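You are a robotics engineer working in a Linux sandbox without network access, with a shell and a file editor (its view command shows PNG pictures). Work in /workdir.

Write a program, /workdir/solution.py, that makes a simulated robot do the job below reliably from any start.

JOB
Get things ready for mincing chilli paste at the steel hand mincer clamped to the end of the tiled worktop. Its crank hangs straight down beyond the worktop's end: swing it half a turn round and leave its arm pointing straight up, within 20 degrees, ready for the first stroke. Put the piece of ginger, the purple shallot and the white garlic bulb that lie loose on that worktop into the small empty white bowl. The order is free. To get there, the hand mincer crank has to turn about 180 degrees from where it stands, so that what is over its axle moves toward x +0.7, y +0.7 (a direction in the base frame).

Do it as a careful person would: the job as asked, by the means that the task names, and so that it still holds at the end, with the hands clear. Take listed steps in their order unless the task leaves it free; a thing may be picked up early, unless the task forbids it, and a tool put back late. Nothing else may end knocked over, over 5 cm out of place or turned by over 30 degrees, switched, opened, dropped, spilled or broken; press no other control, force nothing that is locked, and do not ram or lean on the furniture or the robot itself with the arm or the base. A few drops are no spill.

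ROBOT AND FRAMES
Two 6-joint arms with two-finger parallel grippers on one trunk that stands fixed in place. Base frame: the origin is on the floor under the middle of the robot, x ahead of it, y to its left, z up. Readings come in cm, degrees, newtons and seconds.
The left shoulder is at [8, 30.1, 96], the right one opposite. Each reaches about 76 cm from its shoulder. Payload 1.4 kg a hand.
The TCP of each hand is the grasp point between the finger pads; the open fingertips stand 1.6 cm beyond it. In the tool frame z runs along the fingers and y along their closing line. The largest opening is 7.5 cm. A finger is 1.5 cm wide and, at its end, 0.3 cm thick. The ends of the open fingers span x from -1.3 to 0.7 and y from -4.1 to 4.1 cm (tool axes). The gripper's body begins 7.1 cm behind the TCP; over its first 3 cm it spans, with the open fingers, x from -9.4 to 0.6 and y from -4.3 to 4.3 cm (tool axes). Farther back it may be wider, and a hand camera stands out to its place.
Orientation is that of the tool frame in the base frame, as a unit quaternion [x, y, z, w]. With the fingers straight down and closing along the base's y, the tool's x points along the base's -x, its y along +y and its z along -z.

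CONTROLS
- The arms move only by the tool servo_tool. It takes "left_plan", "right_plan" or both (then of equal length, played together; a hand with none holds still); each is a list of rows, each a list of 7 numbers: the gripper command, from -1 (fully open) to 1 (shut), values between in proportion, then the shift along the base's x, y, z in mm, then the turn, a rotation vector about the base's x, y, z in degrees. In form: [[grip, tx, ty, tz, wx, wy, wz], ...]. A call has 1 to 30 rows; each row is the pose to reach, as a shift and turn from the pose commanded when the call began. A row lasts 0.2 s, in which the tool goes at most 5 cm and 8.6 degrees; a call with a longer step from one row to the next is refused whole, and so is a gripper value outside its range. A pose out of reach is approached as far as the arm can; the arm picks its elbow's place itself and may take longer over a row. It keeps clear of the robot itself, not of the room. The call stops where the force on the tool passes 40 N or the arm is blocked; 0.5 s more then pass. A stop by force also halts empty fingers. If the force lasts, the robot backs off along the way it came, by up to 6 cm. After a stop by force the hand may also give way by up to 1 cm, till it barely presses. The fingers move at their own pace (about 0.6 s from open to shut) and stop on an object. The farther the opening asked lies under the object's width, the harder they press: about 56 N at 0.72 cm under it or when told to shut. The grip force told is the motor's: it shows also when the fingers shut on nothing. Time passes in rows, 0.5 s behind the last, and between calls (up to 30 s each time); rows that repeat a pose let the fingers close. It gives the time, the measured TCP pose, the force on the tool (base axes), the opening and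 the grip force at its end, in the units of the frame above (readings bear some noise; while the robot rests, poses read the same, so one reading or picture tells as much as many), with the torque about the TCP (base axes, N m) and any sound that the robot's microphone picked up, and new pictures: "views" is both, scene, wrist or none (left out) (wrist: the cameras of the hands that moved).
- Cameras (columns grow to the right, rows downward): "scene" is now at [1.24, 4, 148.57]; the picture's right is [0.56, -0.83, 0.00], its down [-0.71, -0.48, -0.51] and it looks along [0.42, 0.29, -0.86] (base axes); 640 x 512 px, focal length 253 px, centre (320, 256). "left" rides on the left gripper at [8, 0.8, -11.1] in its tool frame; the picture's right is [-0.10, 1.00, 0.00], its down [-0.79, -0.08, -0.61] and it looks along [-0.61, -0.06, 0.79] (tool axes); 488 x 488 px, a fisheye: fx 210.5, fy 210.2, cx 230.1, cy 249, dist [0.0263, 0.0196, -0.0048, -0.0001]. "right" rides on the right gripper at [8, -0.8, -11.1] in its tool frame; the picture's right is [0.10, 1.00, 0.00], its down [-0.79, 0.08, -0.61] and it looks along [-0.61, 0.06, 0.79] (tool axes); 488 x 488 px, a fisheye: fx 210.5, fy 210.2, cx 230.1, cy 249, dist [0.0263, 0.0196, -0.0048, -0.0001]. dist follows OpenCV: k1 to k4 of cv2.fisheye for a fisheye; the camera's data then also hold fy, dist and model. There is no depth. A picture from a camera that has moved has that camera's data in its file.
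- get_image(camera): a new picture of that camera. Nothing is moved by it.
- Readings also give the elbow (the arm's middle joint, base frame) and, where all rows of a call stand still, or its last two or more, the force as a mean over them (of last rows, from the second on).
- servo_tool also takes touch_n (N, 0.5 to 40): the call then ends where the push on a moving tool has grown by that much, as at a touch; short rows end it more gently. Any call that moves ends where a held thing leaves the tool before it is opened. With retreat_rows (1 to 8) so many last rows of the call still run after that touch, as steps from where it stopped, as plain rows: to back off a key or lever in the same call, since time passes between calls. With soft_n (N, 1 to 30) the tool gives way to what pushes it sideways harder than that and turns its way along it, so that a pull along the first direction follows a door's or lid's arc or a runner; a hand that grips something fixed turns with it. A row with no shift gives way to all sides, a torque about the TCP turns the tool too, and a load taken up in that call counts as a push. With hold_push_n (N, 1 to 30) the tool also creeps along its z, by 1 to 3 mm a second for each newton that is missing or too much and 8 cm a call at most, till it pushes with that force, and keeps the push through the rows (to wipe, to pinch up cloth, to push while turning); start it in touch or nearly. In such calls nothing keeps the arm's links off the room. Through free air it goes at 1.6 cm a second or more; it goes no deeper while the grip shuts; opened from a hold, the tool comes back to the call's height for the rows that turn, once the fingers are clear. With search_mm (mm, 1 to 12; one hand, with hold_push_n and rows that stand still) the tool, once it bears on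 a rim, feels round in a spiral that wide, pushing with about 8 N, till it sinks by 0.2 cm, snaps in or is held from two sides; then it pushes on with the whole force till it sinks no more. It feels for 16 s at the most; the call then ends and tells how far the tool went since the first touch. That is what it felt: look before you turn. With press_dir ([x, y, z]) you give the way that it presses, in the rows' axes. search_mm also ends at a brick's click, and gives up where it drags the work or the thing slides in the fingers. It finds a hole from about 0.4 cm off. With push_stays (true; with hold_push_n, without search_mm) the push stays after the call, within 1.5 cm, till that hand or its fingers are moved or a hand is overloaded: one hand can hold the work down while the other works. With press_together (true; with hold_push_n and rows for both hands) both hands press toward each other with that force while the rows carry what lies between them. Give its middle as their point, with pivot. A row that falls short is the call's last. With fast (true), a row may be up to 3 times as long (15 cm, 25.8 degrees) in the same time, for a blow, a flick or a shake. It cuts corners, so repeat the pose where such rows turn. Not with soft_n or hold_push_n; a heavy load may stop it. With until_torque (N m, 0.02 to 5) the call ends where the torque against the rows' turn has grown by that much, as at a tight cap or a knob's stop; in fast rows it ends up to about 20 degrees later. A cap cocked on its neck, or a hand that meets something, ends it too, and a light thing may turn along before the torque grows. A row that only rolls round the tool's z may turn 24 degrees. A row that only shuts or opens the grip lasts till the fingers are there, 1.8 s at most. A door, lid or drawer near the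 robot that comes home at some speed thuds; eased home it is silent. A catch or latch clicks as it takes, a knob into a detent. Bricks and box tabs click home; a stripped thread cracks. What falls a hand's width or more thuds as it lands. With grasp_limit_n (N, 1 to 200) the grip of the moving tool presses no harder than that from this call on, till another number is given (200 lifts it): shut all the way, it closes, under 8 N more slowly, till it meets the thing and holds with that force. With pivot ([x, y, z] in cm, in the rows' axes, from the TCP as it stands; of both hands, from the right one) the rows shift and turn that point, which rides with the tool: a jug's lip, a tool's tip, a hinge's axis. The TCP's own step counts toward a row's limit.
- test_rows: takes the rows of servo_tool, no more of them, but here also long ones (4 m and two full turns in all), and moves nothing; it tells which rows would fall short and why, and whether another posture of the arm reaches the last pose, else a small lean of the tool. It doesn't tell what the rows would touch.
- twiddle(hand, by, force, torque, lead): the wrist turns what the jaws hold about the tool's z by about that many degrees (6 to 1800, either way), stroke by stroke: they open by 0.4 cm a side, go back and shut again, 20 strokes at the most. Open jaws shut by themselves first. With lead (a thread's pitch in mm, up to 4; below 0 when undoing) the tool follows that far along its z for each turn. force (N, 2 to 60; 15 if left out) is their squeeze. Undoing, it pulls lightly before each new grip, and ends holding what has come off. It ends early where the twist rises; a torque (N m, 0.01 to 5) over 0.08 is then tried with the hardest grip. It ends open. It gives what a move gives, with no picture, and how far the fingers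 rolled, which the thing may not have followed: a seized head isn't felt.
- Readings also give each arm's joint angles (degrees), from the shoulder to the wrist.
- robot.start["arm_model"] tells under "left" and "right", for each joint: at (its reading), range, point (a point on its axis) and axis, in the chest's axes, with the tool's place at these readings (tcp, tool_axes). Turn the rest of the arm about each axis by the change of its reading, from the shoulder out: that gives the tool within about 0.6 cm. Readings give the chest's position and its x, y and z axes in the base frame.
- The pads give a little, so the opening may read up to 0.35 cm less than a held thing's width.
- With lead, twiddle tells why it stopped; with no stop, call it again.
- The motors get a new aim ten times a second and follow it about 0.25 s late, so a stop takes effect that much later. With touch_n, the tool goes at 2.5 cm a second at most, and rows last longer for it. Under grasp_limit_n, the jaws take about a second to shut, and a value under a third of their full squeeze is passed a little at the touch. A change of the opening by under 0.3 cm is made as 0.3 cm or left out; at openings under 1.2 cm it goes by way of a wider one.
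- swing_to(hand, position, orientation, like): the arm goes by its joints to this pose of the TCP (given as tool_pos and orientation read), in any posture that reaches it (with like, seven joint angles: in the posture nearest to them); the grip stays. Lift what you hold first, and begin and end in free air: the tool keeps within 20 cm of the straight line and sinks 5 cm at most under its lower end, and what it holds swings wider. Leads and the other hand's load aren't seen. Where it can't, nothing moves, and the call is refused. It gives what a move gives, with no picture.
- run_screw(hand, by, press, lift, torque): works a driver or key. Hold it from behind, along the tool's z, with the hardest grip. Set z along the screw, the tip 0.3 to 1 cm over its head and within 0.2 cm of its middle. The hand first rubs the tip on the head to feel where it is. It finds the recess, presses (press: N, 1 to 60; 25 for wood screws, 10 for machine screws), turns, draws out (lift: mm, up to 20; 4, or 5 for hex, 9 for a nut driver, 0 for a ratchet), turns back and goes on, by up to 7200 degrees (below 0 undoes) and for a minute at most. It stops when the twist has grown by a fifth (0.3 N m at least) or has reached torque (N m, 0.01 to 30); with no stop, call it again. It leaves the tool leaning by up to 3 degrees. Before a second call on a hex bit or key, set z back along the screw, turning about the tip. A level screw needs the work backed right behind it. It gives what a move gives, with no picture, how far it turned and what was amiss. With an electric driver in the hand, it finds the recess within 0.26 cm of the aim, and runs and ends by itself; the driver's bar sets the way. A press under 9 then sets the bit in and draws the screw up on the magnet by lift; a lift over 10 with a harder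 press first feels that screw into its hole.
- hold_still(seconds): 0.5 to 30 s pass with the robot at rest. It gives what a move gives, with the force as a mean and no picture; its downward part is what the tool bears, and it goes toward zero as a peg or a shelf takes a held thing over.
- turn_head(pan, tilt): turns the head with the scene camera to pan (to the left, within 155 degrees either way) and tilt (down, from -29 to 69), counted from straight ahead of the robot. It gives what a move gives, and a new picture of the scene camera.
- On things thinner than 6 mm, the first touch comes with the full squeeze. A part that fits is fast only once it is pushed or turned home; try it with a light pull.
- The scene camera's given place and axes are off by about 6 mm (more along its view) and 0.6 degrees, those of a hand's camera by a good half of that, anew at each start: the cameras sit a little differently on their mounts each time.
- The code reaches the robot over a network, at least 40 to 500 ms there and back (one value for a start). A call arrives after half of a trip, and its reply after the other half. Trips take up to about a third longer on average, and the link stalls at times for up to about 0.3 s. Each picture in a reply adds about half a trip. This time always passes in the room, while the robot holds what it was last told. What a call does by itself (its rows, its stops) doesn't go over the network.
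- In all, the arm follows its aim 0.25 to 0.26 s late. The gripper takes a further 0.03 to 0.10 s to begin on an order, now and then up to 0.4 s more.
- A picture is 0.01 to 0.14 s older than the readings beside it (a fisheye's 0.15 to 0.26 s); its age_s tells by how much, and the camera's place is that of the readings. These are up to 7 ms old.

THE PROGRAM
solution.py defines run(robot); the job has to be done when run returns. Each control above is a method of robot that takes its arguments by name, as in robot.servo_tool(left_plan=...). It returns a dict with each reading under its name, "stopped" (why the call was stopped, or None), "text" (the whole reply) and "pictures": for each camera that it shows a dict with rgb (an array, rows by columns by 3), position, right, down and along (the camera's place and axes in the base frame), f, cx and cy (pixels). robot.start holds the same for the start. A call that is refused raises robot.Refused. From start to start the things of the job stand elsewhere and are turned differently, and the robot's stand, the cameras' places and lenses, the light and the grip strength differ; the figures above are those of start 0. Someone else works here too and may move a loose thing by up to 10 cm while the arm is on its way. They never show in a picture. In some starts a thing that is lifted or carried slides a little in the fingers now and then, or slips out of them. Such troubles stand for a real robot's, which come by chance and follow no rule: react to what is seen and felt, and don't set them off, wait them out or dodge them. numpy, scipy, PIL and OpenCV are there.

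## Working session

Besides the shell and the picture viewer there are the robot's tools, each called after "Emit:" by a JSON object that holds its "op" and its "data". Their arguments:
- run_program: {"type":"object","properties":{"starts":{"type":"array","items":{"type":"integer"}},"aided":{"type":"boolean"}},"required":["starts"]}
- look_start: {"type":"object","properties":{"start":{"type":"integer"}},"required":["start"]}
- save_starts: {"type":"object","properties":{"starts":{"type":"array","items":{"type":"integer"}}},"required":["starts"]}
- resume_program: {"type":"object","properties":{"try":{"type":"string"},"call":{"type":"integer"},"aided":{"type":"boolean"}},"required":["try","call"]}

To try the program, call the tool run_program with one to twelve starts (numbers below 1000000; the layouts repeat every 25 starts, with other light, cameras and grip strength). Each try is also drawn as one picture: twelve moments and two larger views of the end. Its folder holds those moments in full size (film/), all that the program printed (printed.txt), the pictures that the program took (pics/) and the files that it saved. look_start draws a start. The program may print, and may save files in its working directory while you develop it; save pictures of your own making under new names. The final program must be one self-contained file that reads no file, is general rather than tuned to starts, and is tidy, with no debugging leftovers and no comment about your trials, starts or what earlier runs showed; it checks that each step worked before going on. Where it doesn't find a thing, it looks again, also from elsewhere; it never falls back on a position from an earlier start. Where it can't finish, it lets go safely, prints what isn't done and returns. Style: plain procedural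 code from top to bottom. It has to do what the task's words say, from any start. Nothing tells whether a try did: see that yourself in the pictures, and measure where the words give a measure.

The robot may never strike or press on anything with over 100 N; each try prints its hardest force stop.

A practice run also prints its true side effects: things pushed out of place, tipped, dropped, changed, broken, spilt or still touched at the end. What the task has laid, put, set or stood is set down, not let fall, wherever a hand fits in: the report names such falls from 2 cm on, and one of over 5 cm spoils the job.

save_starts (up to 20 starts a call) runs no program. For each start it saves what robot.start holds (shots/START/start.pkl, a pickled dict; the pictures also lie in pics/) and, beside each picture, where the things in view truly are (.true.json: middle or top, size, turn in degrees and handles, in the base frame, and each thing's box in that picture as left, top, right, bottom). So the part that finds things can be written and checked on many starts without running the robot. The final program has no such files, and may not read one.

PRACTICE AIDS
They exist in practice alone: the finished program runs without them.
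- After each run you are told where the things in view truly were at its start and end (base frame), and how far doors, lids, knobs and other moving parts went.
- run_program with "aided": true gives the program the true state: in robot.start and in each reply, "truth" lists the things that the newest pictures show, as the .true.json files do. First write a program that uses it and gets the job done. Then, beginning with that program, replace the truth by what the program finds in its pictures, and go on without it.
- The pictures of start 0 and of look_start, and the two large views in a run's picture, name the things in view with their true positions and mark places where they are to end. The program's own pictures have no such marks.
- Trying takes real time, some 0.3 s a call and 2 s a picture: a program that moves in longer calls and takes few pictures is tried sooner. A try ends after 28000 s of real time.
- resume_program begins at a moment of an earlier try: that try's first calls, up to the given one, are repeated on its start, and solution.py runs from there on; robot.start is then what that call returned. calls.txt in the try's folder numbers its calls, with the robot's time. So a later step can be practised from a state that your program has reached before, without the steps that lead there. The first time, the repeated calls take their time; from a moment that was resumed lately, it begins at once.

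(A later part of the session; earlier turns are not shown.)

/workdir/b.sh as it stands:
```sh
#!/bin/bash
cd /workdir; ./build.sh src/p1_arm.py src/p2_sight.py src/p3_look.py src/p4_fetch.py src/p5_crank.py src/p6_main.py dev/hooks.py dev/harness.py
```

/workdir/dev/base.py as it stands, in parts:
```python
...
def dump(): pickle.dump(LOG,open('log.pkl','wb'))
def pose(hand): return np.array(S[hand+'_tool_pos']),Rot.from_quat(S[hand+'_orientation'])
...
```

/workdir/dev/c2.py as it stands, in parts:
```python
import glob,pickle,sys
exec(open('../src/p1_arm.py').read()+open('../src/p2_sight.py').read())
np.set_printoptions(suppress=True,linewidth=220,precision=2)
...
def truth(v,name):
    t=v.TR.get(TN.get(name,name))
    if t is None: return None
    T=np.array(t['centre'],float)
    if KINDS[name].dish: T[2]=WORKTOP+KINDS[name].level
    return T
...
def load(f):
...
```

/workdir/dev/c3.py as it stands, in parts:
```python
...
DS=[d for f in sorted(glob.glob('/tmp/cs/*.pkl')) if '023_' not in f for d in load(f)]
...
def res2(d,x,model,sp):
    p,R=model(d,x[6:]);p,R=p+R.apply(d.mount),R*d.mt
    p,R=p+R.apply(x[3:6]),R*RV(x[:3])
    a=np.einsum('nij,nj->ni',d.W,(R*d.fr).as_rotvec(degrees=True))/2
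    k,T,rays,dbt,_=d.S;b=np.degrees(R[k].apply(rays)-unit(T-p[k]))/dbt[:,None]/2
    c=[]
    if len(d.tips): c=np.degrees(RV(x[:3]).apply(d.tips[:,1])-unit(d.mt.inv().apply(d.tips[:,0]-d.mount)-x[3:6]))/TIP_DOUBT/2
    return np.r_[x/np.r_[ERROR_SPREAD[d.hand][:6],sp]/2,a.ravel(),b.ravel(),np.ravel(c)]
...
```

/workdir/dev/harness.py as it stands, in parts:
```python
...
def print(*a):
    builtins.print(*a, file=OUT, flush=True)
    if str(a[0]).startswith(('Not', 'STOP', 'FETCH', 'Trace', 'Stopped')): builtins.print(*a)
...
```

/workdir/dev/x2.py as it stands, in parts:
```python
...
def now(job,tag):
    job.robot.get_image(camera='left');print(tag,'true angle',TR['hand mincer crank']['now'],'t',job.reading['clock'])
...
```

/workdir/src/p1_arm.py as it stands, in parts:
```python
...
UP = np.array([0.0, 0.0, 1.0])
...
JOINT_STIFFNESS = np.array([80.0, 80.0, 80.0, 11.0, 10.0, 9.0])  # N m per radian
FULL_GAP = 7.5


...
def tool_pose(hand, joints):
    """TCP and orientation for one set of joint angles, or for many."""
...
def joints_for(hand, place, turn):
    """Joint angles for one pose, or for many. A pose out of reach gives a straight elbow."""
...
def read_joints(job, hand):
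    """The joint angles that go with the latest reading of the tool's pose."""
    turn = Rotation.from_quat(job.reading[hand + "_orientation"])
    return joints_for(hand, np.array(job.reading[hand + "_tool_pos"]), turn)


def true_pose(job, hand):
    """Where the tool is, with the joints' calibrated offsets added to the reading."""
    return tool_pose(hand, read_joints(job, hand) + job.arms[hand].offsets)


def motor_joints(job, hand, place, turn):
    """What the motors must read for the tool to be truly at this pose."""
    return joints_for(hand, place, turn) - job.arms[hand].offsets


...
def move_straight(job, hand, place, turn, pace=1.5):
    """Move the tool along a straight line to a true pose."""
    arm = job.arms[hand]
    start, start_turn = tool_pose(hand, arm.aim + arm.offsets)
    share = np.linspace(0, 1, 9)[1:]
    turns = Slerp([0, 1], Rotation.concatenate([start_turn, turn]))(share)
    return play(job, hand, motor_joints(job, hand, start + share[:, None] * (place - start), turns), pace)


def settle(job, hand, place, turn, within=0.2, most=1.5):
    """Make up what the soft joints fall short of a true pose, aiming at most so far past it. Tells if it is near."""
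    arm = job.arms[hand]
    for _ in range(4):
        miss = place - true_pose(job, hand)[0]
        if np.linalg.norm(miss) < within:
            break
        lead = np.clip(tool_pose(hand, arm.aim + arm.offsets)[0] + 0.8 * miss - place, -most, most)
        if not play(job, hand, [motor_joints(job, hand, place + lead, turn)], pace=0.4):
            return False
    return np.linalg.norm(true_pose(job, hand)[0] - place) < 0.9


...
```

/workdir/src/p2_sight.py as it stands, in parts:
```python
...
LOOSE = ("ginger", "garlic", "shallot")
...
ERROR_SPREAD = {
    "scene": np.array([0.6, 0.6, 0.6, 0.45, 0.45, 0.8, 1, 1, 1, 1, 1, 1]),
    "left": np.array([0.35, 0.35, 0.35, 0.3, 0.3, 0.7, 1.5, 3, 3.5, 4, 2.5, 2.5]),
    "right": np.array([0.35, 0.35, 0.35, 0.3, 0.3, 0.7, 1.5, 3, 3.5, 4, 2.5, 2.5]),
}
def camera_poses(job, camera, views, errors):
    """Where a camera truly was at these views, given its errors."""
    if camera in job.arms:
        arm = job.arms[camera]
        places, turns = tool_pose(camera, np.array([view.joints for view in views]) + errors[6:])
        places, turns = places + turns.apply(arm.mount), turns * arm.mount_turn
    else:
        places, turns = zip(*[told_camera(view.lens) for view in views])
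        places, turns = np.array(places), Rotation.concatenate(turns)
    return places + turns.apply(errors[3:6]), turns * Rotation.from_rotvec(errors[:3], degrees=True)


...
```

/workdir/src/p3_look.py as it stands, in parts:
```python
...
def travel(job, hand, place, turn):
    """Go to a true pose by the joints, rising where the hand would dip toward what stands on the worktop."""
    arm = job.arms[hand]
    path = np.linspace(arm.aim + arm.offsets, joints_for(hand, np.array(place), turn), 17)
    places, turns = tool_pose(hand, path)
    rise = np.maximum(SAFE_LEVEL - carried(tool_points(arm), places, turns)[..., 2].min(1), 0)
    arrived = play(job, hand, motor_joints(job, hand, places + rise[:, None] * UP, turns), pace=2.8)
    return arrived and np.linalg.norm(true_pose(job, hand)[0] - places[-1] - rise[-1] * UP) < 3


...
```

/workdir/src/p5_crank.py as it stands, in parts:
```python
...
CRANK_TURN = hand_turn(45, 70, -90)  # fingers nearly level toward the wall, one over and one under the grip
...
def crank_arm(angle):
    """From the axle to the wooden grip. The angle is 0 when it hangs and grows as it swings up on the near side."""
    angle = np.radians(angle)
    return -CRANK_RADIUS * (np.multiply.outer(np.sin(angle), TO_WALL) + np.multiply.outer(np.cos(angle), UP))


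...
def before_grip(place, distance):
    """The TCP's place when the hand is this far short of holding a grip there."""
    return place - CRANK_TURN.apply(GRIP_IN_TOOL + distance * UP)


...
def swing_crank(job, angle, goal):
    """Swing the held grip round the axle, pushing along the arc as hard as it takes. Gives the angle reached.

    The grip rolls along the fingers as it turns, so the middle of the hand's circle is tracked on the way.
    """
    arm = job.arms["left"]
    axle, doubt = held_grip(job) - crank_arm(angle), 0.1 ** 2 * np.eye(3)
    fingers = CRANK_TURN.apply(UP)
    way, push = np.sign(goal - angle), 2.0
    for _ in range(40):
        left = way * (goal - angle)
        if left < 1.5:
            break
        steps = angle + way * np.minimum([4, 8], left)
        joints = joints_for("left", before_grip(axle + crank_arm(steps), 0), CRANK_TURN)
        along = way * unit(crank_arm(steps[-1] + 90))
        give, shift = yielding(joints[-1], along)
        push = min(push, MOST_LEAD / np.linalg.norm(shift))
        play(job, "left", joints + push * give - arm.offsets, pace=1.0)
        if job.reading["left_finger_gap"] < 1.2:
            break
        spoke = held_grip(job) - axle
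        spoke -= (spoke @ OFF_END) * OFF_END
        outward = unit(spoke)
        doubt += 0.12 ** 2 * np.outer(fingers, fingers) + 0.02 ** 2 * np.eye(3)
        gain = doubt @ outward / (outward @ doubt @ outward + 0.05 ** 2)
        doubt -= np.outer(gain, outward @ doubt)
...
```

```bash
cd /workdir/dev; cat > c4.py <<'E'
from c3 import *
m,sp=m6,[1,1.5,2,3,2.5,2.5,2,2,2]
F=[least_squares(lambda x:res2(d,x,m,sp),np.zeros(6+len(sp)),loss='cauchy') for d in DS];X=np.array([f.x[6:] for f in F]);print(sum(f.cost for f in F))
for d,f in zip(DS,F):
    run,s=d.f.split('_');r=pickle.load(open('../runs/%s_start%s/log.pkl'%(run,s),'rb'))[0]['r']
    d.q0=joints_for(d.hand,np.array(r[d.hand+'_tool_pos']),Rotation.from_quat(r[d.hand+'_orientation']))
    print(d.f,d.hand,'%.1f'%f.cost,f.x[6:],'-err0',tool_pose(d.hand,d.q0)[0]-tool_pose(d.hand,d.q0+f.x[6:12])[0],d.q0.round())
pickle.dump({(d.f,d.hand):d.q0 for d in DS},open('/tmp/q0.pkl','wb'))
for h in('left','right'):
    k=np.array([d.hand==h for d in DS]);A=np.c_[X[k,:6],np.ones(k.sum())];B=np.linalg.lstsq(A,X[k,6:],rcond=None)[0];print(h);print(B.T);print('resid',(A@B-X[k,6:]).std(0))
E
OMP_NUM_THREADS=1 python3 c4.py
```

```text
537.3957336895363
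018_1 left 12.2 [ 0.17  0.81 -1.45 -2.16  0.3  -0.15 -1.57  0.16  0.16] -err0 [-1.54  0.16 -0.1 ] [ -5.  -1. 105.  77.   0.  -5.]
018_2 right 18.0 [-0.83  0.48  1.21  0.22 -1.59 -3.03  0.73  0.36  0.73] -err0 [0.23 0.63 0.64] [50. 29. 66. 84. -0. 50.]
018_3 left 19.6 [-0.61  0.05 -0.73 -1.12 -0.67  0.18 -0.5   0.41 -0.28] -err0 [-0.78  0.03 -0.17] [  2.   2. 101.  77.  -0.   1.]
018_4 left 12.1 [-0.2  -0.28 -0.62  2.9  -0.36 -1.09  0.74  0.2  -0.45] -err0 [ 0.96 -0.07 -0.56] [ -8.   2. 101.  76.  -0.  -8.]
018_4 right 8.9 [-0.    0.46 -0.35 -0.04  1.01  1.49 -0.42  0.28  0.4 ] -err0 [-0.33 -0.04  0.18] [47. 22. 76. 81. -0. 47.]
018_5 left 8.3 [-0.63 -0.28  0.67  0.13 -1.87 -2.02  0.37  0.01  0.08] -err0 [ 0.31 -0.17  0.14] [ -7.   1. 102.  77.  -0.  -7.]
018_7 left 10.2 [-0.31  0.41 -1.16 -2.92 -0.28 -1.14 -1.9   0.43  0.02] -err0 [-1.65  0.36 -0.07] [-7.  2. 93. 85.  0. -7.]
018_7 right 8.8 [-1.09  0.31  1.25 -1.84 -1.17 -1.68 -0.2   0.38  0.71] -err0 [-0.5   0.08  0.69] [48. 25. 73. 82. -0. 48.]
020_10 left 27.3 [ 0.05 -0.09 -0.3   1.75  0.38 -0.43  0.47  0.37 -0.33] -err0 [ 0.63  0.17 -0.28] [ 5.  9. 86. 85.  0.  5.]
020_11 left 21.5 [-0.96 -0.24  0.67  0.47 -3.45 -1.39  0.61 -0.21 -0.01] -err0 [ 0.47 -0.52  0.08] [ 3. -2. 95. 86.  0.  3.]
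020_12 left 10.5 [-0.1   1.13 -1.54  6.66  0.25  2.39  2.05  0.47 -0.44] -err0 [ 2.08 -0.26 -0.77] [ -5.  -1. 104.  76.   0.  -5.]
020_12 right 8.6 [-0.46  0.08 -0.63  2.37 -1.47  1.98  0.87 -0.41 -0.27] -err0 [ 0.61  0.25 -0.42] [46. 20. 79. 80. -0. 46.]
020_13 left 11.6 [ 0.12  0.44 -0.49  0.86  0.68 -1.28  0.31  0.44 -0.08] -err0 [ 0.16  0.22 -0.07] [-10.   5.  98.  77.  -0. -10.]
020_13 right 8.3 [-0.45  0.96  0.23 -0.27 -1.9  -3.18  0.43 -0.28  0.53] -err0 [ 0.13 -0.01  0.55] [48. 25. 72. 82. -0. 48.]
020_14 left 6.2 [ 0.07  0.05 -0.46  2.73  0.41 -4.17  0.88  0.72 -0.42] -err0 [ 0.91  0.02 -0.37] [-23.   2.  94.  83.   1. -23.]
020_14 right 21.2 [-0.26  0.76  1.17  0.45 -0.1   1.83  0.77 -0.1   0.96] -err0 [0.34 0.37 0.82] [45. 19. 81. 80. -1. 45.]
020_7 left 22.2 [ 0.3   0.13 -2.57 -1.27 -0.17 -0.88 -2.21  0.   -0.73] -err0 [-1.46  0.08 -0.81] [-7.  2. 93. 85.  0. -7.]
020_7 right 6.5 [-0.78  0.18  1.42 -1.76 -1.14 -1.46 -0.05  0.19  0.86] -err0 [-0.28  0.03  0.68] [48. 25. 73. 82. -0. 48.]
020_8 left 9.0 [-0.34  0.22 -0.41  2.16  0.13  3.41  0.8   0.42 -0.08] -err0 [ 0.72 -0.08 -0.23] [-0.  7. 96. 77. -0. -0.]
020_8 right 12.0 [-0.09  1.07  0.37 -3.8   0.11 -4.17 -1.59  0.25  1.41] -err0 [-1.06 -0.77  0.99] [50. 29. 67. 84. -0. 49.]
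020_9 left 22.6 [-0.25 -0.15  0.19  2.94 -1.82 -4.53  1.37  0.2  -0.39] -err0 [ 1.22 -0.27 -0.21] [ -9.   3. 100.  77.  -0.  -9.]
021_15 left 8.3 [-0.54 -0.21  0.76  2.37 -0.58 -2.89  1.33  0.39  0.08] -err0 [ 1.31  0.28 -0.02] [-1. 10. 93. 78. -0. -1.]
021_15 right 7.5 [-0.37  0.06  1.06 -0.62  0.03 -2.1  -0.04  0.51  0.68] -err0 [-0.09  0.41  0.48] [47. 24. 74. 82. -0. 47.]
021_16 left 12.4 [-0.36 -0.13 -0.06 -0.11 -2.04  1.32 -0.13 -0.4  -0.04] -err0 [-0.1  -0.52 -0.08] [-4.  7. 95. 77. -0. -4.]
021_17 left 12.3 [-0.1   0.38 -0.12  2.27 -0.02 -2.84  0.98  0.25 -0.04] -err0 [ 0.87  0.32 -0.14] [  5. -12. 114.  78.  -0.   5.]
021_18 left 10.4 [-0.14  0.   -0.13  2.07  0.08 -3.58  0.71  0.49 -0.06] -err0 [ 0.81  0.33 -0.22] [ -1.  -6. 103.  83.   0.  -1.]
021_19 left 13.9 [-0.18 -0.42 -0.29  1.37  0.02 -0.2   0.45  0.28 -0.43] -err0 [ 0.47  0.12 -0.37] [  3.   2. 101.  77.   0.   3.]
021_20 left 13.5 [-0.02  0.51 -2.01  3.9   0.45 -0.55  0.57  0.51 -0.4 ] -err0 [ 0.8   0.05 -0.85] [ -9.   4. 100.  77.   0.  -9.]
022_21 left 16.8 [-0.24  1.15 -2.23 -3.54 -1.25  0.73 -2.54  0.05  0.18] -err0 [-2.46 -0.33 -0.11] [ 1.  6. 97. 78.  0.  1.]
022_22 left 6.3 [-0.95  0.58 -0.68  2.56 -2.66  0.18  0.8   0.08 -0.13] -err0 [ 0.69 -0.5  -0.22] [-9.  4. 99. 77. -0. -9.]
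022_22 right 12.2 [-0.04  0.73  0.58  2.64 -0.15  4.05  1.41 -0.58  0.59] -err0 [0.86 0.63 0.47] [48. 26. 72. 83. -0. 48.]
022_23 right 14.8 [-0.55  0.58  0.12  4.36 -1.37 -3.56  1.89 -0.2   0.26] -err0 [ 1.29  1.52 -0.02] [47. 22. 76. 81. -0. 47.]
022_24 left 12.0 [-0.43  0.7  -1.63 -2.37 -1.79 -1.42 -1.59  0.14 -0.12] -err0 [-1.66  0.06 -0.13] [-9.  5. 87. 88.  0. -9.]
022_41 left 13.3 [-0.47 -0.08 -0.23  0.02 -2.    1.39 -0.25 -0.26  0.08] -err0 [-0.14 -0.47 -0.11] [ -8.   3. 100.  77.   0.  -8.]
022_57 left 9.1 [-0.37  0.49 -1.41 -2.78 -0.35 -0.89 -1.93  0.45 -0.07] -err0 [-1.75  0.36 -0.15] [ -7.   2. 102.  77.  -0.  -7.]
022_57 right 8.5 [-0.89  0.39  1.04 -1.48 -1.12 -1.36 -0.21  0.16  0.91] -err0 [-0.4   0.03  0.65] [50. 29. 67. 84. -0. 49.]
026_22 left 11.5 [-0.84  0.11 -0.24  2.69 -2.67  0.02  1.03 -0.02 -0.24] -err0 [ 0.94 -0.58 -0.26] [-9.  4. 99. 77. -0. -9.]
026_3310 left 12.2 [ 0.15  0.31 -0.62  1.71  0.44 -0.2   0.22  0.23  0.09] -err0 [ 0.45  0.08 -0.24] [ -0.   2. 101.  77.  -0.  -0.]
026_3310 right 6.3 [-0.29  0.67  0.94  2.62  0.11 -1.65  1.29  0.3   0.95] -err0 [0.7  1.34 0.61] [51. 31. 64. 85.  0. 51.]
026_411 left 15.9 [-0.94 -0.27  0.93  0.38 -3.4  -1.5   0.7  -0.32  0.2 ] -err0 [ 0.59 -0.32  0.1 ] [13.  8. 85. 87. -0. 14.]
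035_1421 left 10.8 [-0.57  0.82 -2.08 -3.23 -1.56  0.86 -2.37  0.13  0.14] -err0 [-2.07 -0.99 -0.27] [20. 10. 93. 78.  0. 20.]
035_2623 right 13.8 [-0.39  0.89 -0.28  4.55 -1.4  -4.09  1.98 -0.16  0.31] -err0 [ 1.28  1.46 -0.  ] [48. 24. 73. 82. -1. 48.]
035_320 left 9.9 [ 0.26 -0.02 -1.1   3.48  0.48 -0.55  0.71  0.23 -0.46] -err0 [ 1.08 -0.08 -0.69] [-8.  3. 91. 86. -0. -8.]
left
[[-0.26  0.22  0.59  0.41  0.05 -0.   -0.03]
 [-0.74  0.08 -0.07  0.02  0.32 -0.06  0.12]
 [ 0.05  0.48  0.32 -0.07  0.    0.02  0.05]]
resid [0.1  0.08 0.11]
right
[[ 0.24  0.16  0.45  0.41 -0.29  0.03 -0.14]
 [-0.52 -0.28  0.04 -0.02  0.35 -0.08  0.1 ]
 [-0.01  0.56  0.35 -0.05  0.16 -0.03  0.24]]
resid [0.05 0.09 0.08]
```

```bash
cd /workdir/dev; cat > c5.py <<'E'
from c3 import *
MIR={'left':np.ones(6),'right':np.array([-1,1,1,1,-1,-1.])}
# linearise each arm's fit round its m6 solution, then fit the reference posture by marginal likelihood
sp=[1,1.5,2,3,2.5,2.5,2,2,2];P=np.r_[ERROR_SPREAD['left'][:6],sp]
L=[]
for d in DS:
    f=least_squares(lambda x:res2(d,x,m6,sp),np.zeros(15),loss='cauchy')
    # cost = 0.5*sum(rho(r^2)), r = e/(2 sigma) -> information = 4 J^T J
    Hs=4*f.jac.T@f.jac;I=Hs-np.diag(1/P**2);L.append((d,I,Hs@f.x))
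def jac(hand,q): return ((tool_pose(hand,q+0.01*np.eye(6))[0]-tool_pose(hand,q)[0])/0.01).T
def nll(z,show=False):
    tot=0
    for d,I,b in L:
        A=np.eye(15);A[12:,6:12]=-jac(d.hand,np.r_[z[:4],0,z[4]]*MIR[d.hand])
        s=np.r_[np.exp(z[14:20]),np.exp(z[5:14])];C=A@np.diag(s**2)@A.T;Hs=I+np.linalg.inv(C)
        tot+=-0.5*b@np.linalg.solve(Hs,b)+0.5*np.linalg.slogdet(Hs)[1]+0.5*np.linalg.slogdet(C)[1]
    return tot
from scipy.optimize import minimize
z=np.r_[-20,40,70,70,-20,np.log([.6,.7,1.2,3,1.8,2.5,.3,.3,.3]),np.log(ERROR_SPREAD['left'][:6])];sc=np.r_[[10]*5,[.3]*15]
print(nll(z));r=minimize(lambda u:nll(z+u*sc),np.zeros(20),method='BFGS',options=dict(maxiter=60));z=z+r.x*sc
print(r.fun,z[:5],np.exp(z[5:14]),np.exp(z[14:]));p,R=tool_pose('left',np.r_[z[:4],0,z[4]]);print(p,R.apply(UP),R.apply([0,1,0]))
E
OMP_NUM_THREADS=1 python3 c5.py
```

```text
-65139.138438291215
-65254.15091624697 [ 1.84 37.22 82.8  57.47  0.06] [0.45 0.39 0.87 2.57 1.34 2.21 0.12 0.19 0.08] [0.22 0.26 0.27 0.18 0.25 0.52]
[44.83 31.25 85.77] [ 0.04  0.   -1.  ] [-0.03  1.    0.  ]
```

```bash
cd /workdir; cp -r src dev/src_before_zero; python3 - <<'E'
def sub(f,a,b):
    s=open(f).read();assert s.count(a)==1,(f,a,s.count(a));open(f,'w').write(s.replace(a,b))
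sub('src/p1_arm.py','''FULL_GAP = 7.5
''','''ZERO_POSTURE = np.array([0.0, 37.0, 83.0, 58.0, 0.0, 0.0])  # here the TCP is read right, whatever the joints' offsets
FULL_GAP = 7.5
''')
sub('src/p1_arm.py','''def true_pose(job, hand):
    """Where the tool is, with the joints' calibrated offsets added to the reading."""
    return tool_pose(hand, read_joints(job, hand) + job.arms[hand].offsets)


def motor_joints(job, hand, place, turn):
    """What the motors must read for the tool to be truly at this pose."""
    return joints_for(hand, place, turn) - job.arms[hand].offsets
''','''def zero_shift(hand, offsets):
    """How far the joints' offsets move the TCP in the zero posture."""
    return np.subtract(*tool_pose(hand, ZERO_POSTURE + [offsets, 0 * offsets])[0])


def offset_pose(hand, joints, offsets):
    """Where the tool is when the motors read these angles and the joints are off by these offsets."""
    place, turn = tool_pose(hand, joints + offsets)
    return place - zero_shift(hand, offsets), turn


def true_pose(job, hand):
    """Where the tool is now."""
    return offset_pose(hand, read_joints(job, hand), job.arms[hand].offsets)


def motor_joints(job, hand, place, turn):
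    """What the motors must read for the tool to be truly at this pose."""
    offsets = job.arms[hand].offsets
    return joints_for(hand, place + zero_shift(hand, offsets), turn) - offsets
''')
sub('src/p1_arm.py','start, start_turn = tool_pose(hand, arm.aim + arm.offsets)','start, start_turn = offset_pose(hand, arm.aim, arm.offsets)')
sub('src/p1_arm.py','np.clip(tool_pose(hand, arm.aim + arm.offsets)[0]','np.clip(offset_pose(hand, arm.aim, arm.offsets)[0]')
sub('src/p2_sight.py','tool_pose(camera, np.array([view.joints for view in views]) + errors[6:])','offset_pose(camera, np.array([view.joints for view in views]), errors[6:])')
s=open('src/p2_sight.py').read().replace('[0.35, 0.35, 0.35, 0.3, 0.3, 0.7, 1.5, 3, 3.5, 4, 2.5, 2.5]','[0.35, 0.35, 0.35, 0.3, 0.3, 0.6, 0.6, 0.6, 1.2, 3, 2, 2.5]');open('src/p2_sight.py','w').write(s)
sub('src/p3_look.py','''    path = np.linspace(arm.aim + arm.offsets, joints_for(hand, np.array(place), turn), 17)
    places, turns = tool_pose(hand, path)
''','''    places, turns = offset_pose(hand, np.linspace(arm.aim, motor_joints(job, hand, place, turn), 17), arm.offsets)
''')
sub('src/p5_crank.py','''    arm = job.arms["left"]
    axle, doubt''','''    axle, doubt''')
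sub('src/p5_crank.py','joints = joints_for("left", before_grip(axle + crank_arm(steps), 0), CRANK_TURN)','joints = motor_joints(job, "left", before_grip(axle + crank_arm(steps), 0), CRANK_TURN)')
sub('src/p5_crank.py','joints + push * give - arm.offsets','joints + push * give')
E
grep -n "offsets" src/*.py | cut -c1-150; cd dev; cat > c6.py <<'E'
"""offline calibration without truth, judged against the truth-landmark fit"""
import sys,copy
from c3 import *
from multiprocessing import Pool
REF={}
for d in DS:
    sp=[1,1.5,2,3,2.5,2.5,2,2,2];REF[d.f,d.hand]=least_squares(lambda x:res2(d,x,m6,sp),np.zeros(15),loss='cauchy').x
def module(src):
    G={};exec(''.join(l for p in('p1_arm','p2_sight','p3_look','p4_fetch','p5_crank') for l in open('%s/%s.py'%(src,p)) if '#DBG' not in l),G);return G
def one(f):
    D=pickle.load(open(f,'rb'));out=[];tag=f[8:-4]
    job=SimpleNamespace(views=[],marks=[],errors={c:np.zeros(12) for c in ERROR_SPREAD},arms={h:SimpleNamespace(mount=a[0],mount_turn=a[1],tips=[],offsets=np.zeros(6)) for h,a in D['arms'].items()})
    n={'left':0,'right':0};ang=[];sw=list(D['swings'])
    for v in D['views']:
        if sw and v.i>sw[0]['i']:
            s=sw.pop(0);rd=iter(s['rd'])
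            def play(job,*a,**k):
                r=next(rd,None)
                job.reading=dict(job.reading,left_finger_gap=0) if r is None else {'left_tool_pos':r[0],'left_orientation':r[1],'left_finger_gap':2}
            G['play']=play;job.reading={};play(job);ang.append(G['swing_crank'](job,s['args'][0],230)-s['end'])
        job.views.append(v)
        while v.sights and len(job.marks)<=max(v.sights): m=D['marks'][len(job.marks)];job.marks.append(SimpleNamespace(first=m.first,place=m.first))
        if v.camera in n:
            job.arms[v.camera].tips=v.tips;n[v.camera]+=1
            if n[v.camera]<3: continue
        G['calibrate'](job)
        if (tag,v.camera) in REF and n[v.camera]>3:
            x=REF[tag,v.camera];p,R=tool_pose(v.camera,v.joints+x[6:12]);p=p+x[12:];arm=job.arms[v.camera]
            c=p+R.apply(arm.mount)+(R*arm.mount_turn).apply(x[3:6])
            job.reading={v.camera+'_tool_pos':tool_pose(v.camera,v.joints)[0],v.camera+'_orientation':tool_pose(v.camera,v.joints)[1].as_quat()}
            e=G['true_pose'](job,v.camera)[0]-p
            rel=[G['meet_plane'](v,s.ray,truth(v,D['names'][m]))-truth(v,D['names'][m])-e for m,s in v.sights.items() if np.linalg.norm(truth(v,D['names'][m])-p)<7 and D['names'][m] in LOOSE]
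            out.append((tag,v.camera,n[v.camera],v.grip is not None,e,np.linalg.norm(rel[0][:2]) if rel else np.nan))
    return out,ang
for src in sys.argv[1:]:
    G=module(src)
    with Pool(2) as P: R=P.map(one,[f for f in sorted(glob.glob('/tmp/cs/*.pkl')) if '023_' not in f])
    O=sum((r[0] for r in R),[]);A=np.array(sum((r[1] for r in R),[]))
    for name,sel in(('first',lambda o:o[2]<7 and not o[3]),('later',lambda o:o[2]>=7 and not o[3]),('crank',lambda o:o[3])):
        E=np.array([o[4] for o in O if sel(o)]);rel=np.array([o[5] for o in O if sel(o)]);rel=rel[~np.isnan(rel)]
        print(src,name,len(E),'mean',E.mean(0),'sd',E.std(0),'max',np.abs(E).max(0),'rel',np.percentile(rel,[50,90,99]) if len(rel) else '')
    print('angle',A.mean().round(1),A.std().round(1),A.round())
E
OMP_NUM_THREADS=1 OPENBLAS_NUM_THREADS=1 timeout 570 python3 c6.py src_before_zero ../src
```

```text
src/p1_arm.py:25:ZERO_POSTURE = np.array([0.0, 37.0, 83.0, 58.0, 0.0, 0.0])  # here the TCP is read right, whatever the joints' offsets
src/p1_arm.py:69:def zero_shift(hand, offsets):
src/p1_arm.py:70:    """How far the joints' offsets move the TCP in the zero posture."""
src/p1_arm.py:71:    return np.subtract(*tool_pose(hand, ZERO_POSTURE + [offsets, 0 * offsets])[0])
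src/p1_arm.py:74:def offset_pose(hand, joints, offsets):
src/p1_arm.py:75:    """Where the tool is when the motors read these angles and the joints are off by these offsets."""
src/p1_arm.py:76:    place, turn = tool_pose(hand, joints + offsets)
src/p1_arm.py:77:    return place - zero_shift(hand, offsets), turn
src/p1_arm.py:82:    return offset_pose(hand, read_joints(job, hand), job.arms[hand].offsets)
src/p1_arm.py:87:    offsets = job.arms[hand].offsets
src/p1_arm.py:88:    return joints_for(hand, place + zero_shift(hand, offsets), turn) - offsets
src/p1_arm.py:144:    start, start_turn = offset_pose(hand, arm.aim, arm.offsets)
src/p1_arm.py:157:        lead = np.clip(offset_pose(hand, arm.aim, arm.offsets)[0] + 0.8 * miss - place, -most, most)
src/p2_sight.py:426:            job.arms[camera].offsets = errors[6:]
src/p3_look.py:27:    places, turns = offset_pose(hand, np.linspace(arm.aim, motor_joints(job, hand, place, turn), 17), arm.offsets)
src/p6_main.py:14:            aim=read_joints(job, hand), offsets=np.zeros(6), gap=FULL_GAP, load=None, calibrated=False,
src_before_zero first 129 mean [-0.04 -0.02  0.07] sd [1.12 0.35 0.27] max [2.55 0.82 0.92] rel [0.53 0.98 1.31]
src_before_zero later 392 mean [-0.07 -0.02  0.04] sd [1.1  0.4  0.19] max [2.48 1.79 0.53] rel [0.22 0.54 1.14]
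src_before_zero crank 86 mean [-0.33 -0.17  0.16] sd [1.14 0.56 0.25] max [2.4  1.6  0.73] rel 
angle 1.2 2.9 [ 2.  5. -1.  3.  3.  1.  1. -0.  5. -0.  1.  2.  3.  1.  4.  3.  1.  3.  0.  4.  4. -1. -6.  1.  3. -1.  1.  1.  0.  1. -9.  4.]
../src first 129 mean [ 0.21 -0.05 -0.03] sd [0.2  0.16 0.15] max [0.9  0.53 0.37] rel [0.47 0.82 1.77]
../src later 392 mean [ 0.21 -0.04 -0.03] sd [0.16 0.16 0.14] max [0.96 0.46 0.55] rel [0.26 0.65 1.24]
../src crank 86 mean [-0.22 -0.24  0.2 ] sd [0.24 0.14 0.24] max [0.93 0.56 0.93] rel 
angle 1.0 1.5 [ 2. -1. -1.  1. -0.  3.  1. -0.  3. -2.  1.  4.  0.  0.  1.  1.  1.  2.  0.  3.  3. -0. -0.  1.  1.  1.  1.  1. -0.  3. -2.  2.]
```

```bash
cd /workdir; ./b.sh
```

```text
1512 solution.py
```

Emit:
{"op": "run_program", "data": {"starts": [2000,2001,2002,2003,2004,2005,2006,2007,2008,2009,2010,2011], "aided": true}}

```text
start 2000: the program ran to its end; ended at 232 s after 170 calls; force stops 0; side effects: none; picture: runs/036_start2000/film.png
truly, at the start (base frame, cm): hand mincer crank middle [58.4, 53.3, 79.6], turned to 0.0 degrees (shut 0.0, open 360.0); ginger middle [40.6, 16.4, 75.2], turned -30.0 degrees; sauce bowl middle [57.4, 5.0, 76.7], turned -161.0 degrees; shallot middle [41.3, 3.8, 75.4], turned 162.0 degrees; garlic middle [46.1, -2.3, 75.8], turned -40.0 degrees; chilli middle [53.2, 28.5, 74.5], turned 165.0 degrees; chilli middle [53.6, 33.8, 74.4], turned 6.0 degrees; chilli middle [58.5, 38.0, 74.5], turned -109.0 degrees; chilli middle [63.1, 27.2, 75.2], turned -150.0 degrees
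truly, at the end (base frame, cm): hand mincer crank middle [58.3, 53.3, 97.3], turned to 179.4 degrees (shut 0.0, open 360.0); ginger middle [59.2, 5.3, 76.7], turned 101.0 degrees; sauce bowl middle [57.4, 5.0, 76.7], turned -162.0 degrees; shallot middle [55.8, 7.5, 76.7], turned 42.0 degrees; garlic middle [56.1, 2.7, 77.4], turned -43.0 degrees; chilli middle [53.6, 33.8, 74.4], turned 6.0 degrees; chilli middle [53.2, 28.5, 74.5], turned 165.0 degrees; chilli middle [58.5, 38.0, 74.5], turned -109.0 degrees; chilli middle [63.1, 27.2, 75.2], turned -150.0 degrees; chilli middle [65.6, 26.3, 75.3], turned 40.0 degrees; plastic dish middle [65.8, 24.8, 75.0], turned -135.0 degrees; chilli middle [66.4, 23.7, 75.3], turned -131.0 degrees
truly, parts that move: hand mincer crank turns from 0 (shut) to 360 (open) degrees: 0 at the start, 0 to 179.4 on the way, 179.4 at the end

start 2001: the program ran to its end; ended at 241 s after 173 calls; force stops 0; side effects: none; picture: runs/036_start2001/film.png
truly, at the start (base frame, cm): hand mincer crank middle [61.9, 49.8, 79.6], turned to 0.0 degrees (shut 0.0, open 360.0); ginger middle [49.4, 15.3, 75.2], turned 72.0 degrees; sauce bowl middle [60.9, 0.6, 76.7], turned 31.0 degrees; shallot middle [52.4, 7.7, 75.4], turned -179.0 degrees; garlic middle [45.2, 3.7, 75.8], turned 37.0 degrees; chilli middle [56.8, 24.9, 74.5], turned 165.0 degrees; chilli middle [57.1, 30.3, 74.4], turned 6.0 degrees; chilli middle [62.0, 34.5, 74.5], turned -109.0 degrees
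truly, at the end (base frame, cm): hand mincer crank middle [61.7, 49.6, 97.3], turned to 178.0 degrees (shut 0.0, open 360.0); ginger middle [62.3, 0.0, 76.9], turned -94.0 degrees; sauce bowl middle [60.9, 0.6, 76.7], turned 31.0 degrees; shallot middle [59.4, -2.2, 77.1], turned 47.0 degrees; garlic middle [58.2, 1.0, 77.3], turned -97.0 degrees; chilli middle [57.1, 30.3, 74.4], turned 6.0 degrees; chilli middle [56.8, 24.9, 74.5], turned 165.0 degrees; chilli middle [62.0, 34.5, 74.5], turned -109.0 degrees
truly, parts that move: hand mincer crank turns from 0 (shut) to 360 (open) degrees: 0 at the start, 0 to 178.1 on the way, 178 at the end

start 2002: the program ran to its end; ended at 253 s after 172 calls; force stops 0; side effects: none; picture: runs/036_start2002/film.png
truly, at the start (base frame, cm): hand mincer crank middle [58.4, 53.3, 79.6], turned to 0.0 degrees (shut 0.0, open 360.0); ginger middle [47.0, 16.1, 75.2], turned -159.0 degrees; sauce bowl middle [59.9, -4.5, 76.7], turned 65.0 degrees; shallot middle [40.3, 9.9, 75.4], turned 96.0 degrees; garlic middle [46.2, 1.1, 75.8], turned -27.0 degrees; chilli middle [53.2, 28.5, 74.5], turned 165.0 degrees; chilli middle [53.6, 33.8, 74.4], turned 6.0 degrees; chilli middle [58.5, 38.0, 74.5], turned -109.0 degrees; chilli middle [63.1, 27.2, 75.2], turned -150.0 degrees; chilli middle [65.6, 26.3, 75.3], turned 40.0 degrees
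truly, at the end (base frame, cm): hand mincer crank middle [58.4, 53.3, 97.3], turned to 179.6 degrees (shut 0.0, open 360.0); ginger middle [61.0, -4.6, 76.7], turned 80.0 degrees; sauce bowl middle [59.9, -4.5, 76.7], turned 65.0 degrees; shallot middle [57.6, -6.3, 76.7], turned 102.0 degrees; garlic middle [57.9, -2.6, 77.3], turned -129.0 degrees; chilli middle [53.6, 33.8, 74.4], turned 6.0 degrees; chilli middle [53.2, 28.5, 74.5], turned 165.0 degrees; chilli middle [58.5, 38.0, 74.5], turned -109.0 degrees; chilli middle [63.1, 27.2, 75.2], turned -150.0 degrees; chilli middle [65.6, 26.3, 75.3], turned 40.0 degrees; plastic dish middle [65.8, 24.7, 75.0], turned -135.0 degrees; chilli middle [66.4, 23.7, 75.3], turned -131.0 degrees
truly, parts that move: hand mincer crank turns from 0 (shut) to 360 (open) degrees: 0 at the start, 0 to 179.6 on the way, 179.6 at the end

start 2003: the program ran to its end; ended at 256 s after 177 calls; force stops 0; side effects: none; picture: runs/036_start2003/film.png
truly, at the start (base frame, cm): hand mincer crank middle [58.4, 53.3, 79.6], turned to 0.0 degrees (shut 0.0, open 360.0); ginger middle [42.4, 12.6, 75.2], turned 55.0 degrees; sauce bowl middle [62.8, 2.8, 76.7], turned 128.0 degrees; shallot middle [37.1, 5.7, 75.4], turned 77.0 degrees; garlic middle [45.0, 3.2, 75.8], turned 81.0 degrees; chilli middle [53.2, 28.5, 74.5], turned 165.0 degrees; chilli middle [53.6, 33.8, 74.4], turned 6.0 degrees; chilli middle [58.5, 38.0, 74.5], turned -109.0 degrees; chilli middle [63.1, 27.2, 75.2], turned -150.0 degrees; chilli middle [65.6, 26.3, 75.3], turned 40.0 degrees; plastic dish middle [65.8, 24.7, 75.0], turned -135.0 degrees; chilli middle [66.4, 23.7, 75.3], turned -131.0 degrees
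truly, at the end (base frame, cm): hand mincer crank middle [58.5, 53.4, 97.3], turned to 180.5 degrees (shut 0.0, open 360.0); ginger middle [63.3, 0.9, 76.9], turned -148.0 degrees; sauce bowl middle [62.8, 2.8, 76.7], turned 128.0 degrees; shallot middle [65.0, 5.2, 77.5], turned 79.0 degrees; garlic middle [61.7, 4.7, 77.3], turned 0.0 degrees; chilli middle [53.6, 33.8, 74.4], turned 6.0 degrees; chilli middle [53.2, 28.5, 74.5], turned 165.0 degrees; chilli middle [58.5, 38.0, 74.5], turned -109.0 degrees; chilli middle [63.1, 27.2, 75.2], turned -150.0 degrees; chilli middle [65.6, 26.3, 75.3], turned 40.0 degrees; plastic dish middle [65.8, 24.7, 75.0], turned -135.0 degrees; chilli middle [66.4, 23.7, 75.3], turned -131.0 degrees
truly, parts that move: hand mincer crank turns from 0 (shut) to 360 (open) degrees: 0 at the start, 0 to 180.5 on the way, 180.5 at the end
STOP-REACH 117 ["right hand out of reach, approached as far as the arm can: row 1 (row 1: the arm can't take that pose from this posture; short by 0.0 cm and 3.0 degrees)"]

start 2004: the program ran to its end; ended at 307 s after 170 calls; force stops 0; side effects: none; picture: runs/036_start2004/film.png
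truly, at the start (base frame, cm): hand mincer crank middle [61.9, 49.8, 79.6], turned to 0.0 degrees (shut 0.0, open 360.0); ginger middle [47.2, 14.9, 75.2], turned -111.0 degrees; sauce bowl middle [57.3, -4.3, 76.7], turned 102.0 degrees; shallot middle [50.8, 9.3, 75.4], turned 115.0 degrees; garlic middle [42.3, 3.3, 75.8], turned 114.0 degrees; chilli middle [56.8, 24.9, 74.5], turned 165.0 degrees; chilli middle [57.1, 30.3, 74.4], turned 6.0 degrees
truly, at the end (base frame, cm): hand mincer crank middle [61.9, 49.7, 97.3], turned to 179.5 degrees (shut 0.0, open 360.0); ginger middle [58.4, -4.5, 76.7], turned -94.0 degrees; sauce bowl middle [57.3, -4.3, 76.7], turned 102.0 degrees; shallot middle [56.8, -0.6, 77.9], turned -157.0 degrees; garlic middle [54.8, -4.4, 77.3], turned -9.0 degrees; chilli middle [57.1, 30.3, 74.4], turned 6.0 degrees; chilli middle [56.8, 24.9, 74.5], turned 165.0 degrees; chilli middle [62.0, 34.5, 74.5], turned -109.0 degrees
truly, parts that move: hand mincer crank turns from 0 (shut) to 360 (open) degrees: 0 at the start, 0 to 179.5 on the way, 179.5 at the end

start 2005: the program ran to its end; ended at 306 s after 175 calls; force stops 0; side effects: none; picture: runs/036_start2005/film.png
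truly, at the start (base frame, cm): hand mincer crank middle [58.4, 53.3, 79.6], turned to 0.0 degrees (shut 0.0, open 360.0); ginger middle [45.0, 20.6, 75.2], turned -80.0 degrees; sauce bowl middle [51.3, 8.3, 76.7], turned -121.0 degrees; shallot middle [38.5, 4.9, 75.4], turned 128.0 degrees; garlic middle [54.0, -3.8, 75.8], turned 137.0 degrees; chilli middle [53.2, 28.5, 74.5], turned 165.0 degrees; chilli middle [53.6, 33.8, 74.4], turned 6.0 degrees; chilli middle [58.5, 38.0, 74.5], turned -109.0 degrees; chilli middle [63.1, 27.2, 75.2], turned -150.0 degrees
truly, at the end (base frame, cm): hand mincer crank middle [58.4, 53.3, 97.3], turned to 180.1 degrees (shut 0.0, open 360.0); ginger middle [52.1, 7.7, 76.7], turned -96.0 degrees; sauce bowl middle [51.3, 8.3, 76.7], turned -121.0 degrees; shallot middle [50.9, 11.9, 78.0], turned -150.0 degrees; garlic middle [48.6, 8.6, 77.4], turned 80.0 degrees; chilli middle [53.6, 33.8, 74.4], turned 6.0 degrees; chilli middle [53.2, 28.5, 74.5], turned 165.0 degrees; chilli middle [58.5, 38.0, 74.5], turned -109.0 degrees; chilli middle [63.1, 27.2, 75.2], turned -150.0 degrees; chilli middle [65.6, 26.3, 75.3], turned 40.0 degrees; plastic dish middle [65.8, 24.7, 75.0], turned -135.0 degrees; chilli middle [66.4, 23.7, 75.3], turned -131.0 degrees
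truly, parts that move: hand mincer crank turns from 0 (shut) to 360 (open) degrees: 0 at the start, 0 to 180.1 on the way, 180.1 at the end

start 2006: the program ran to its end; ended at 435 s after 255 calls; force stops 0; side effects: none; picture: runs/036_start2006/film.png
truly, at the start (base frame, cm): hand mincer crank middle [61.9, 49.8, 79.6], turned to 0.0 degrees (shut 0.0, open 360.0); ginger middle [49.0, 12.7, 75.2], turned 157.0 degrees; sauce bowl middle [64.6, -1.8, 76.7], turned -163.0 degrees; shallot middle [53.9, 6.5, 75.4], turned -77.0 degrees; garlic middle [45.7, 2.8, 75.8], turned -11.0 degrees; chilli middle [57.1, 30.3, 74.4], turned 6.0 degrees; chilli middle [56.8, 24.9, 74.5], turned 165.0 degrees; chilli middle [62.0, 34.5, 74.5], turned -109.0 degrees; chilli middle [66.7, 23.7, 75.2], turned -150.0 degrees; chilli middle [69.1, 22.8, 75.3], turned 40.0 degrees
truly, at the end (base frame, cm): hand mincer crank middle [61.8, 49.7, 97.3], turned to 178.8 degrees (shut 0.0, open 360.0); ginger middle [66.5, -1.5, 76.9], turned 94.0 degrees; sauce bowl middle [64.5, -1.8, 76.7], turned -164.0 degrees; shallot middle [63.6, 1.0, 76.9], turned -117.0 degrees; garlic middle [63.3, -4.0, 77.3], turned -26.0 degrees; chilli middle [57.1, 30.3, 74.4], turned 6.0 degrees; chilli middle [56.8, 24.9, 74.5], turned 165.0 degrees; chilli middle [62.0, 34.5, 74.5], turned -109.0 degrees
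truly, parts that move: hand mincer crank turns from 0 (shut) to 360 (open) degrees: 0 at the start, 0 to 178.8 on the way, 178.8 at the end
FETCH FAILED garlic
FETCH FAILED shallot
FETCH FAILED garlic
FETCH FAILED shallot
STOP shove shallot left 2.5 at [-10.99   8.12  -4.15] None way [-8.69 -2.33  0.  ]

start 2007: the program ran to its end; ended at 231 s after 168 calls; force stops 0; side effects: none; picture: runs/036_start2007/film.png
truly, at the start (base frame, cm): hand mincer crank middle [61.9, 49.8, 79.6], turned to 0.0 degrees (shut 0.0, open 360.0); ginger middle [51.8, 17.5, 75.2], turned 103.0 degrees; sauce bowl middle [57.7, -9.6, 76.7], turned 39.0 degrees; shallot middle [47.2, -2.4, 75.4], turned 54.0 degrees; garlic middle [49.8, 5.7, 75.8], turned 87.0 degrees; chilli middle [56.8, 24.9, 74.5], turned 165.0 degrees; chilli middle [57.1, 30.3, 74.4], turned 6.0 degrees; chilli middle [62.0, 34.5, 74.5], turned -109.0 degrees; chilli middle [66.7, 23.7, 75.2], turned -150.0 degrees
truly, at the end (base frame, cm): hand mincer crank middle [61.7, 49.6, 97.3], turned to 178.0 degrees (shut 0.0, open 360.0); ginger middle [59.4, -9.3, 76.7], turned 97.0 degrees; sauce bowl middle [57.7, -9.6, 76.7], turned 39.0 degrees; shallot middle [57.1, -12.9, 76.9], turned 18.0 degrees; garlic middle [55.6, -9.4, 77.2], turned 72.0 degrees; chilli middle [57.1, 30.3, 74.4], turned 6.0 degrees; chilli middle [56.8, 24.9, 74.5], turned 165.0 degrees; chilli middle [62.0, 34.5, 74.5], turned -109.0 degrees; chilli middle [66.7, 23.7, 75.2], turned -150.0 degrees
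truly, parts that move: hand mincer crank turns from 0 (shut) to 360 (open) degrees: 0 at the start, 0 to 178 on the way, 178 at the end

start 2008: the program ran to its end; ended at 235 s after 170 calls; force stops 0; side effects: none; picture: runs/036_start2008/film.png
truly, at the start (base frame, cm): hand mincer crank middle [61.9, 49.8, 79.6], turned to 0.0 degrees (shut 0.0, open 360.0); ginger middle [43.2, 12.0, 75.2], turned -127.0 degrees; sauce bowl middle [60.9, 3.6, 76.7], turned 50.0 degrees; shallot middle [48.6, 9.2, 75.4], turned -71.0 degrees; garlic middle [48.6, -1.1, 75.8], turned 167.0 degrees; chilli middle [57.1, 30.3, 74.4], turned 6.0 degrees; chilli middle [56.8, 24.9, 74.5], turned 165.0 degrees; chilli middle [62.0, 34.5, 74.5], turned -109.0 degrees
truly, at the end (base frame, cm): hand mincer crank middle [61.8, 49.6, 97.3], turned to 178.7 degrees (shut 0.0, open 360.0); ginger middle [62.2, 3.5, 76.7], turned 88.0 degrees; sauce bowl middle [60.9, 3.6, 76.7], turned 50.0 degrees; shallot middle [60.2, 7.1, 77.9], turned -175.0 degrees; garlic middle [58.3, 3.5, 77.3], turned -75.0 degrees; chilli middle [57.1, 30.3, 74.4], turned 6.0 degrees; chilli middle [56.8, 24.9, 74.5], turned 165.0 degrees; chilli middle [62.0, 34.5, 74.5], turned -109.0 degrees
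truly, parts that move: hand mincer crank turns from 0 (shut) to 360 (open) degrees: 0 at the start, 0 to 178.7 on the way, 178.7 at the end

start 2009: the program ran to its end; ended at 268 s after 177 calls; force stops 0; side effects: none; picture: runs/036_start2009/film.png
truly, at the start (base frame, cm): hand mincer crank middle [61.9, 49.8, 79.6], turned to 0.0 degrees (shut 0.0, open 360.0); ginger middle [49.0, 15.5, 75.2], turned 174.0 degrees; sauce bowl middle [61.0, -0.8, 76.7], turned 80.0 degrees; shallot middle [39.3, 7.6, 75.4], turned 99.0 degrees; garlic middle [44.9, 0.5, 75.8], turned 108.0 degrees; chilli middle [56.8, 24.9, 74.5], turned 165.0 degrees; chilli middle [57.1, 30.3, 74.4], turned 6.0 degrees; chilli middle [62.0, 34.5, 74.5], turned -109.0 degrees; chilli middle [66.7, 23.7, 75.2], turned -150.0 degrees; chilli middle [69.1, 22.8, 75.3], turned 40.0 degrees
truly, at the end (base frame, cm): hand mincer crank middle [61.9, 49.7, 97.3], turned to 179.3 degrees (shut 0.0, open 360.0); ginger middle [62.0, -0.8, 76.7], turned -89.0 degrees; sauce bowl middle [60.9, -0.9, 76.7], turned 81.0 degrees; shallot middle [59.1, 1.4, 76.9], turned 13.0 degrees; garlic middle [58.4, -1.8, 77.4], turned 97.0 degrees; chilli middle [57.1, 30.3, 74.4], turned 6.0 degrees; chilli middle [56.8, 24.9, 74.5], turned 165.0 degrees; chilli middle [62.0, 34.5, 74.5], turned -109.0 degrees
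truly, parts that move: hand mincer crank turns from 0 (shut) to 360 (open) degrees: 0 at the start, 0 to 179.3 on the way, 179.3 at the end

start 2010: the program ran to its end; ended at 247 s after 172 calls; force stops 0; side effects: none; picture: runs/036_start2010/film.png
truly, at the start (base frame, cm): hand mincer crank middle [65.5, 53.3, 79.6], turned to 0.0 degrees (shut 0.0, open 360.0); ginger middle [58.2, 13.5, 75.2], turned 138.0 degrees; sauce bowl middle [67.0, -1.2, 76.7], turned 110.0 degrees; shallot middle [49.3, 12.4, 75.4], turned 89.0 degrees; garlic middle [43.2, 6.7, 75.8], turned -143.0 degrees; chilli middle [60.7, 33.8, 74.4], turned 6.0 degrees; chilli middle [60.3, 28.5, 74.5], turned 165.0 degrees; chilli middle [65.6, 38.0, 74.5], turned -109.0 degrees
truly, at the end (base frame, cm): hand mincer crank middle [65.4, 53.2, 97.3], turned to 179.1 degrees (shut 0.0, open 360.0); ginger middle [67.2, -3.1, 76.7], turned -167.0 degrees; sauce bowl middle [66.9, -1.2, 76.7], turned 110.0 degrees; shallot middle [64.0, -0.6, 76.8], turned 77.0 degrees; garlic middle [67.2, 0.9, 77.3], turned 29.0 degrees; chilli middle [60.7, 33.8, 74.4], turned 6.0 degrees; chilli middle [60.3, 28.5, 74.5], turned 165.0 degrees; chilli middle [65.6, 38.0, 74.5], turned -109.0 degrees
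truly, parts that move: hand mincer crank turns from 0 (shut) to 360 (open) degrees: 0 at the start, 0 to 179.2 on the way, 179.1 at the end

start 2011: the program ran to its end; ended at 231 s after 171 calls; force stops 0; side effects: none; picture: runs/036_start2011/film.png
truly, at the start (base frame, cm): hand mincer crank middle [65.5, 53.3, 79.6], turned to 0.0 degrees (shut 0.0, open 360.0); ginger middle [54.1, 21.1, 75.2], turned -153.0 degrees; sauce bowl middle [65.0, 2.6, 76.7], turned -155.0 degrees; shallot middle [47.9, 13.7, 75.4], turned -14.0 degrees; garlic middle [46.2, 5.9, 75.8], turned 85.0 degrees; chilli middle [60.3, 28.5, 74.5], turned 165.0 degrees; chilli middle [60.7, 33.8, 74.4], turned 6.0 degrees; chilli middle [65.6, 38.0, 74.5], turned -109.0 degrees
truly, at the end (base frame, cm): hand mincer crank middle [65.5, 53.4, 97.3], turned to 180.6 degrees (shut 0.0, open 360.0); ginger middle [65.9, 2.7, 76.7], turned 112.0 degrees; sauce bowl middle [64.6, 2.5, 76.7], turned -150.0 degrees; shallot middle [63.0, 5.6, 77.9], turned -177.0 degrees; garlic middle [62.0, 2.3, 77.4], turned 44.0 degrees; chilli middle [60.7, 33.8, 74.4], turned 6.0 degrees; chilli middle [60.3, 28.5, 74.5], turned 165.0 degrees; chilli middle [65.6, 38.0, 74.5], turned -109.0 degrees
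truly, parts that move: hand mincer crank turns from 0 (shut) to 360 (open) degrees: 0 at the start, 0 to 180.6 on the way, 180.6 at the end
```

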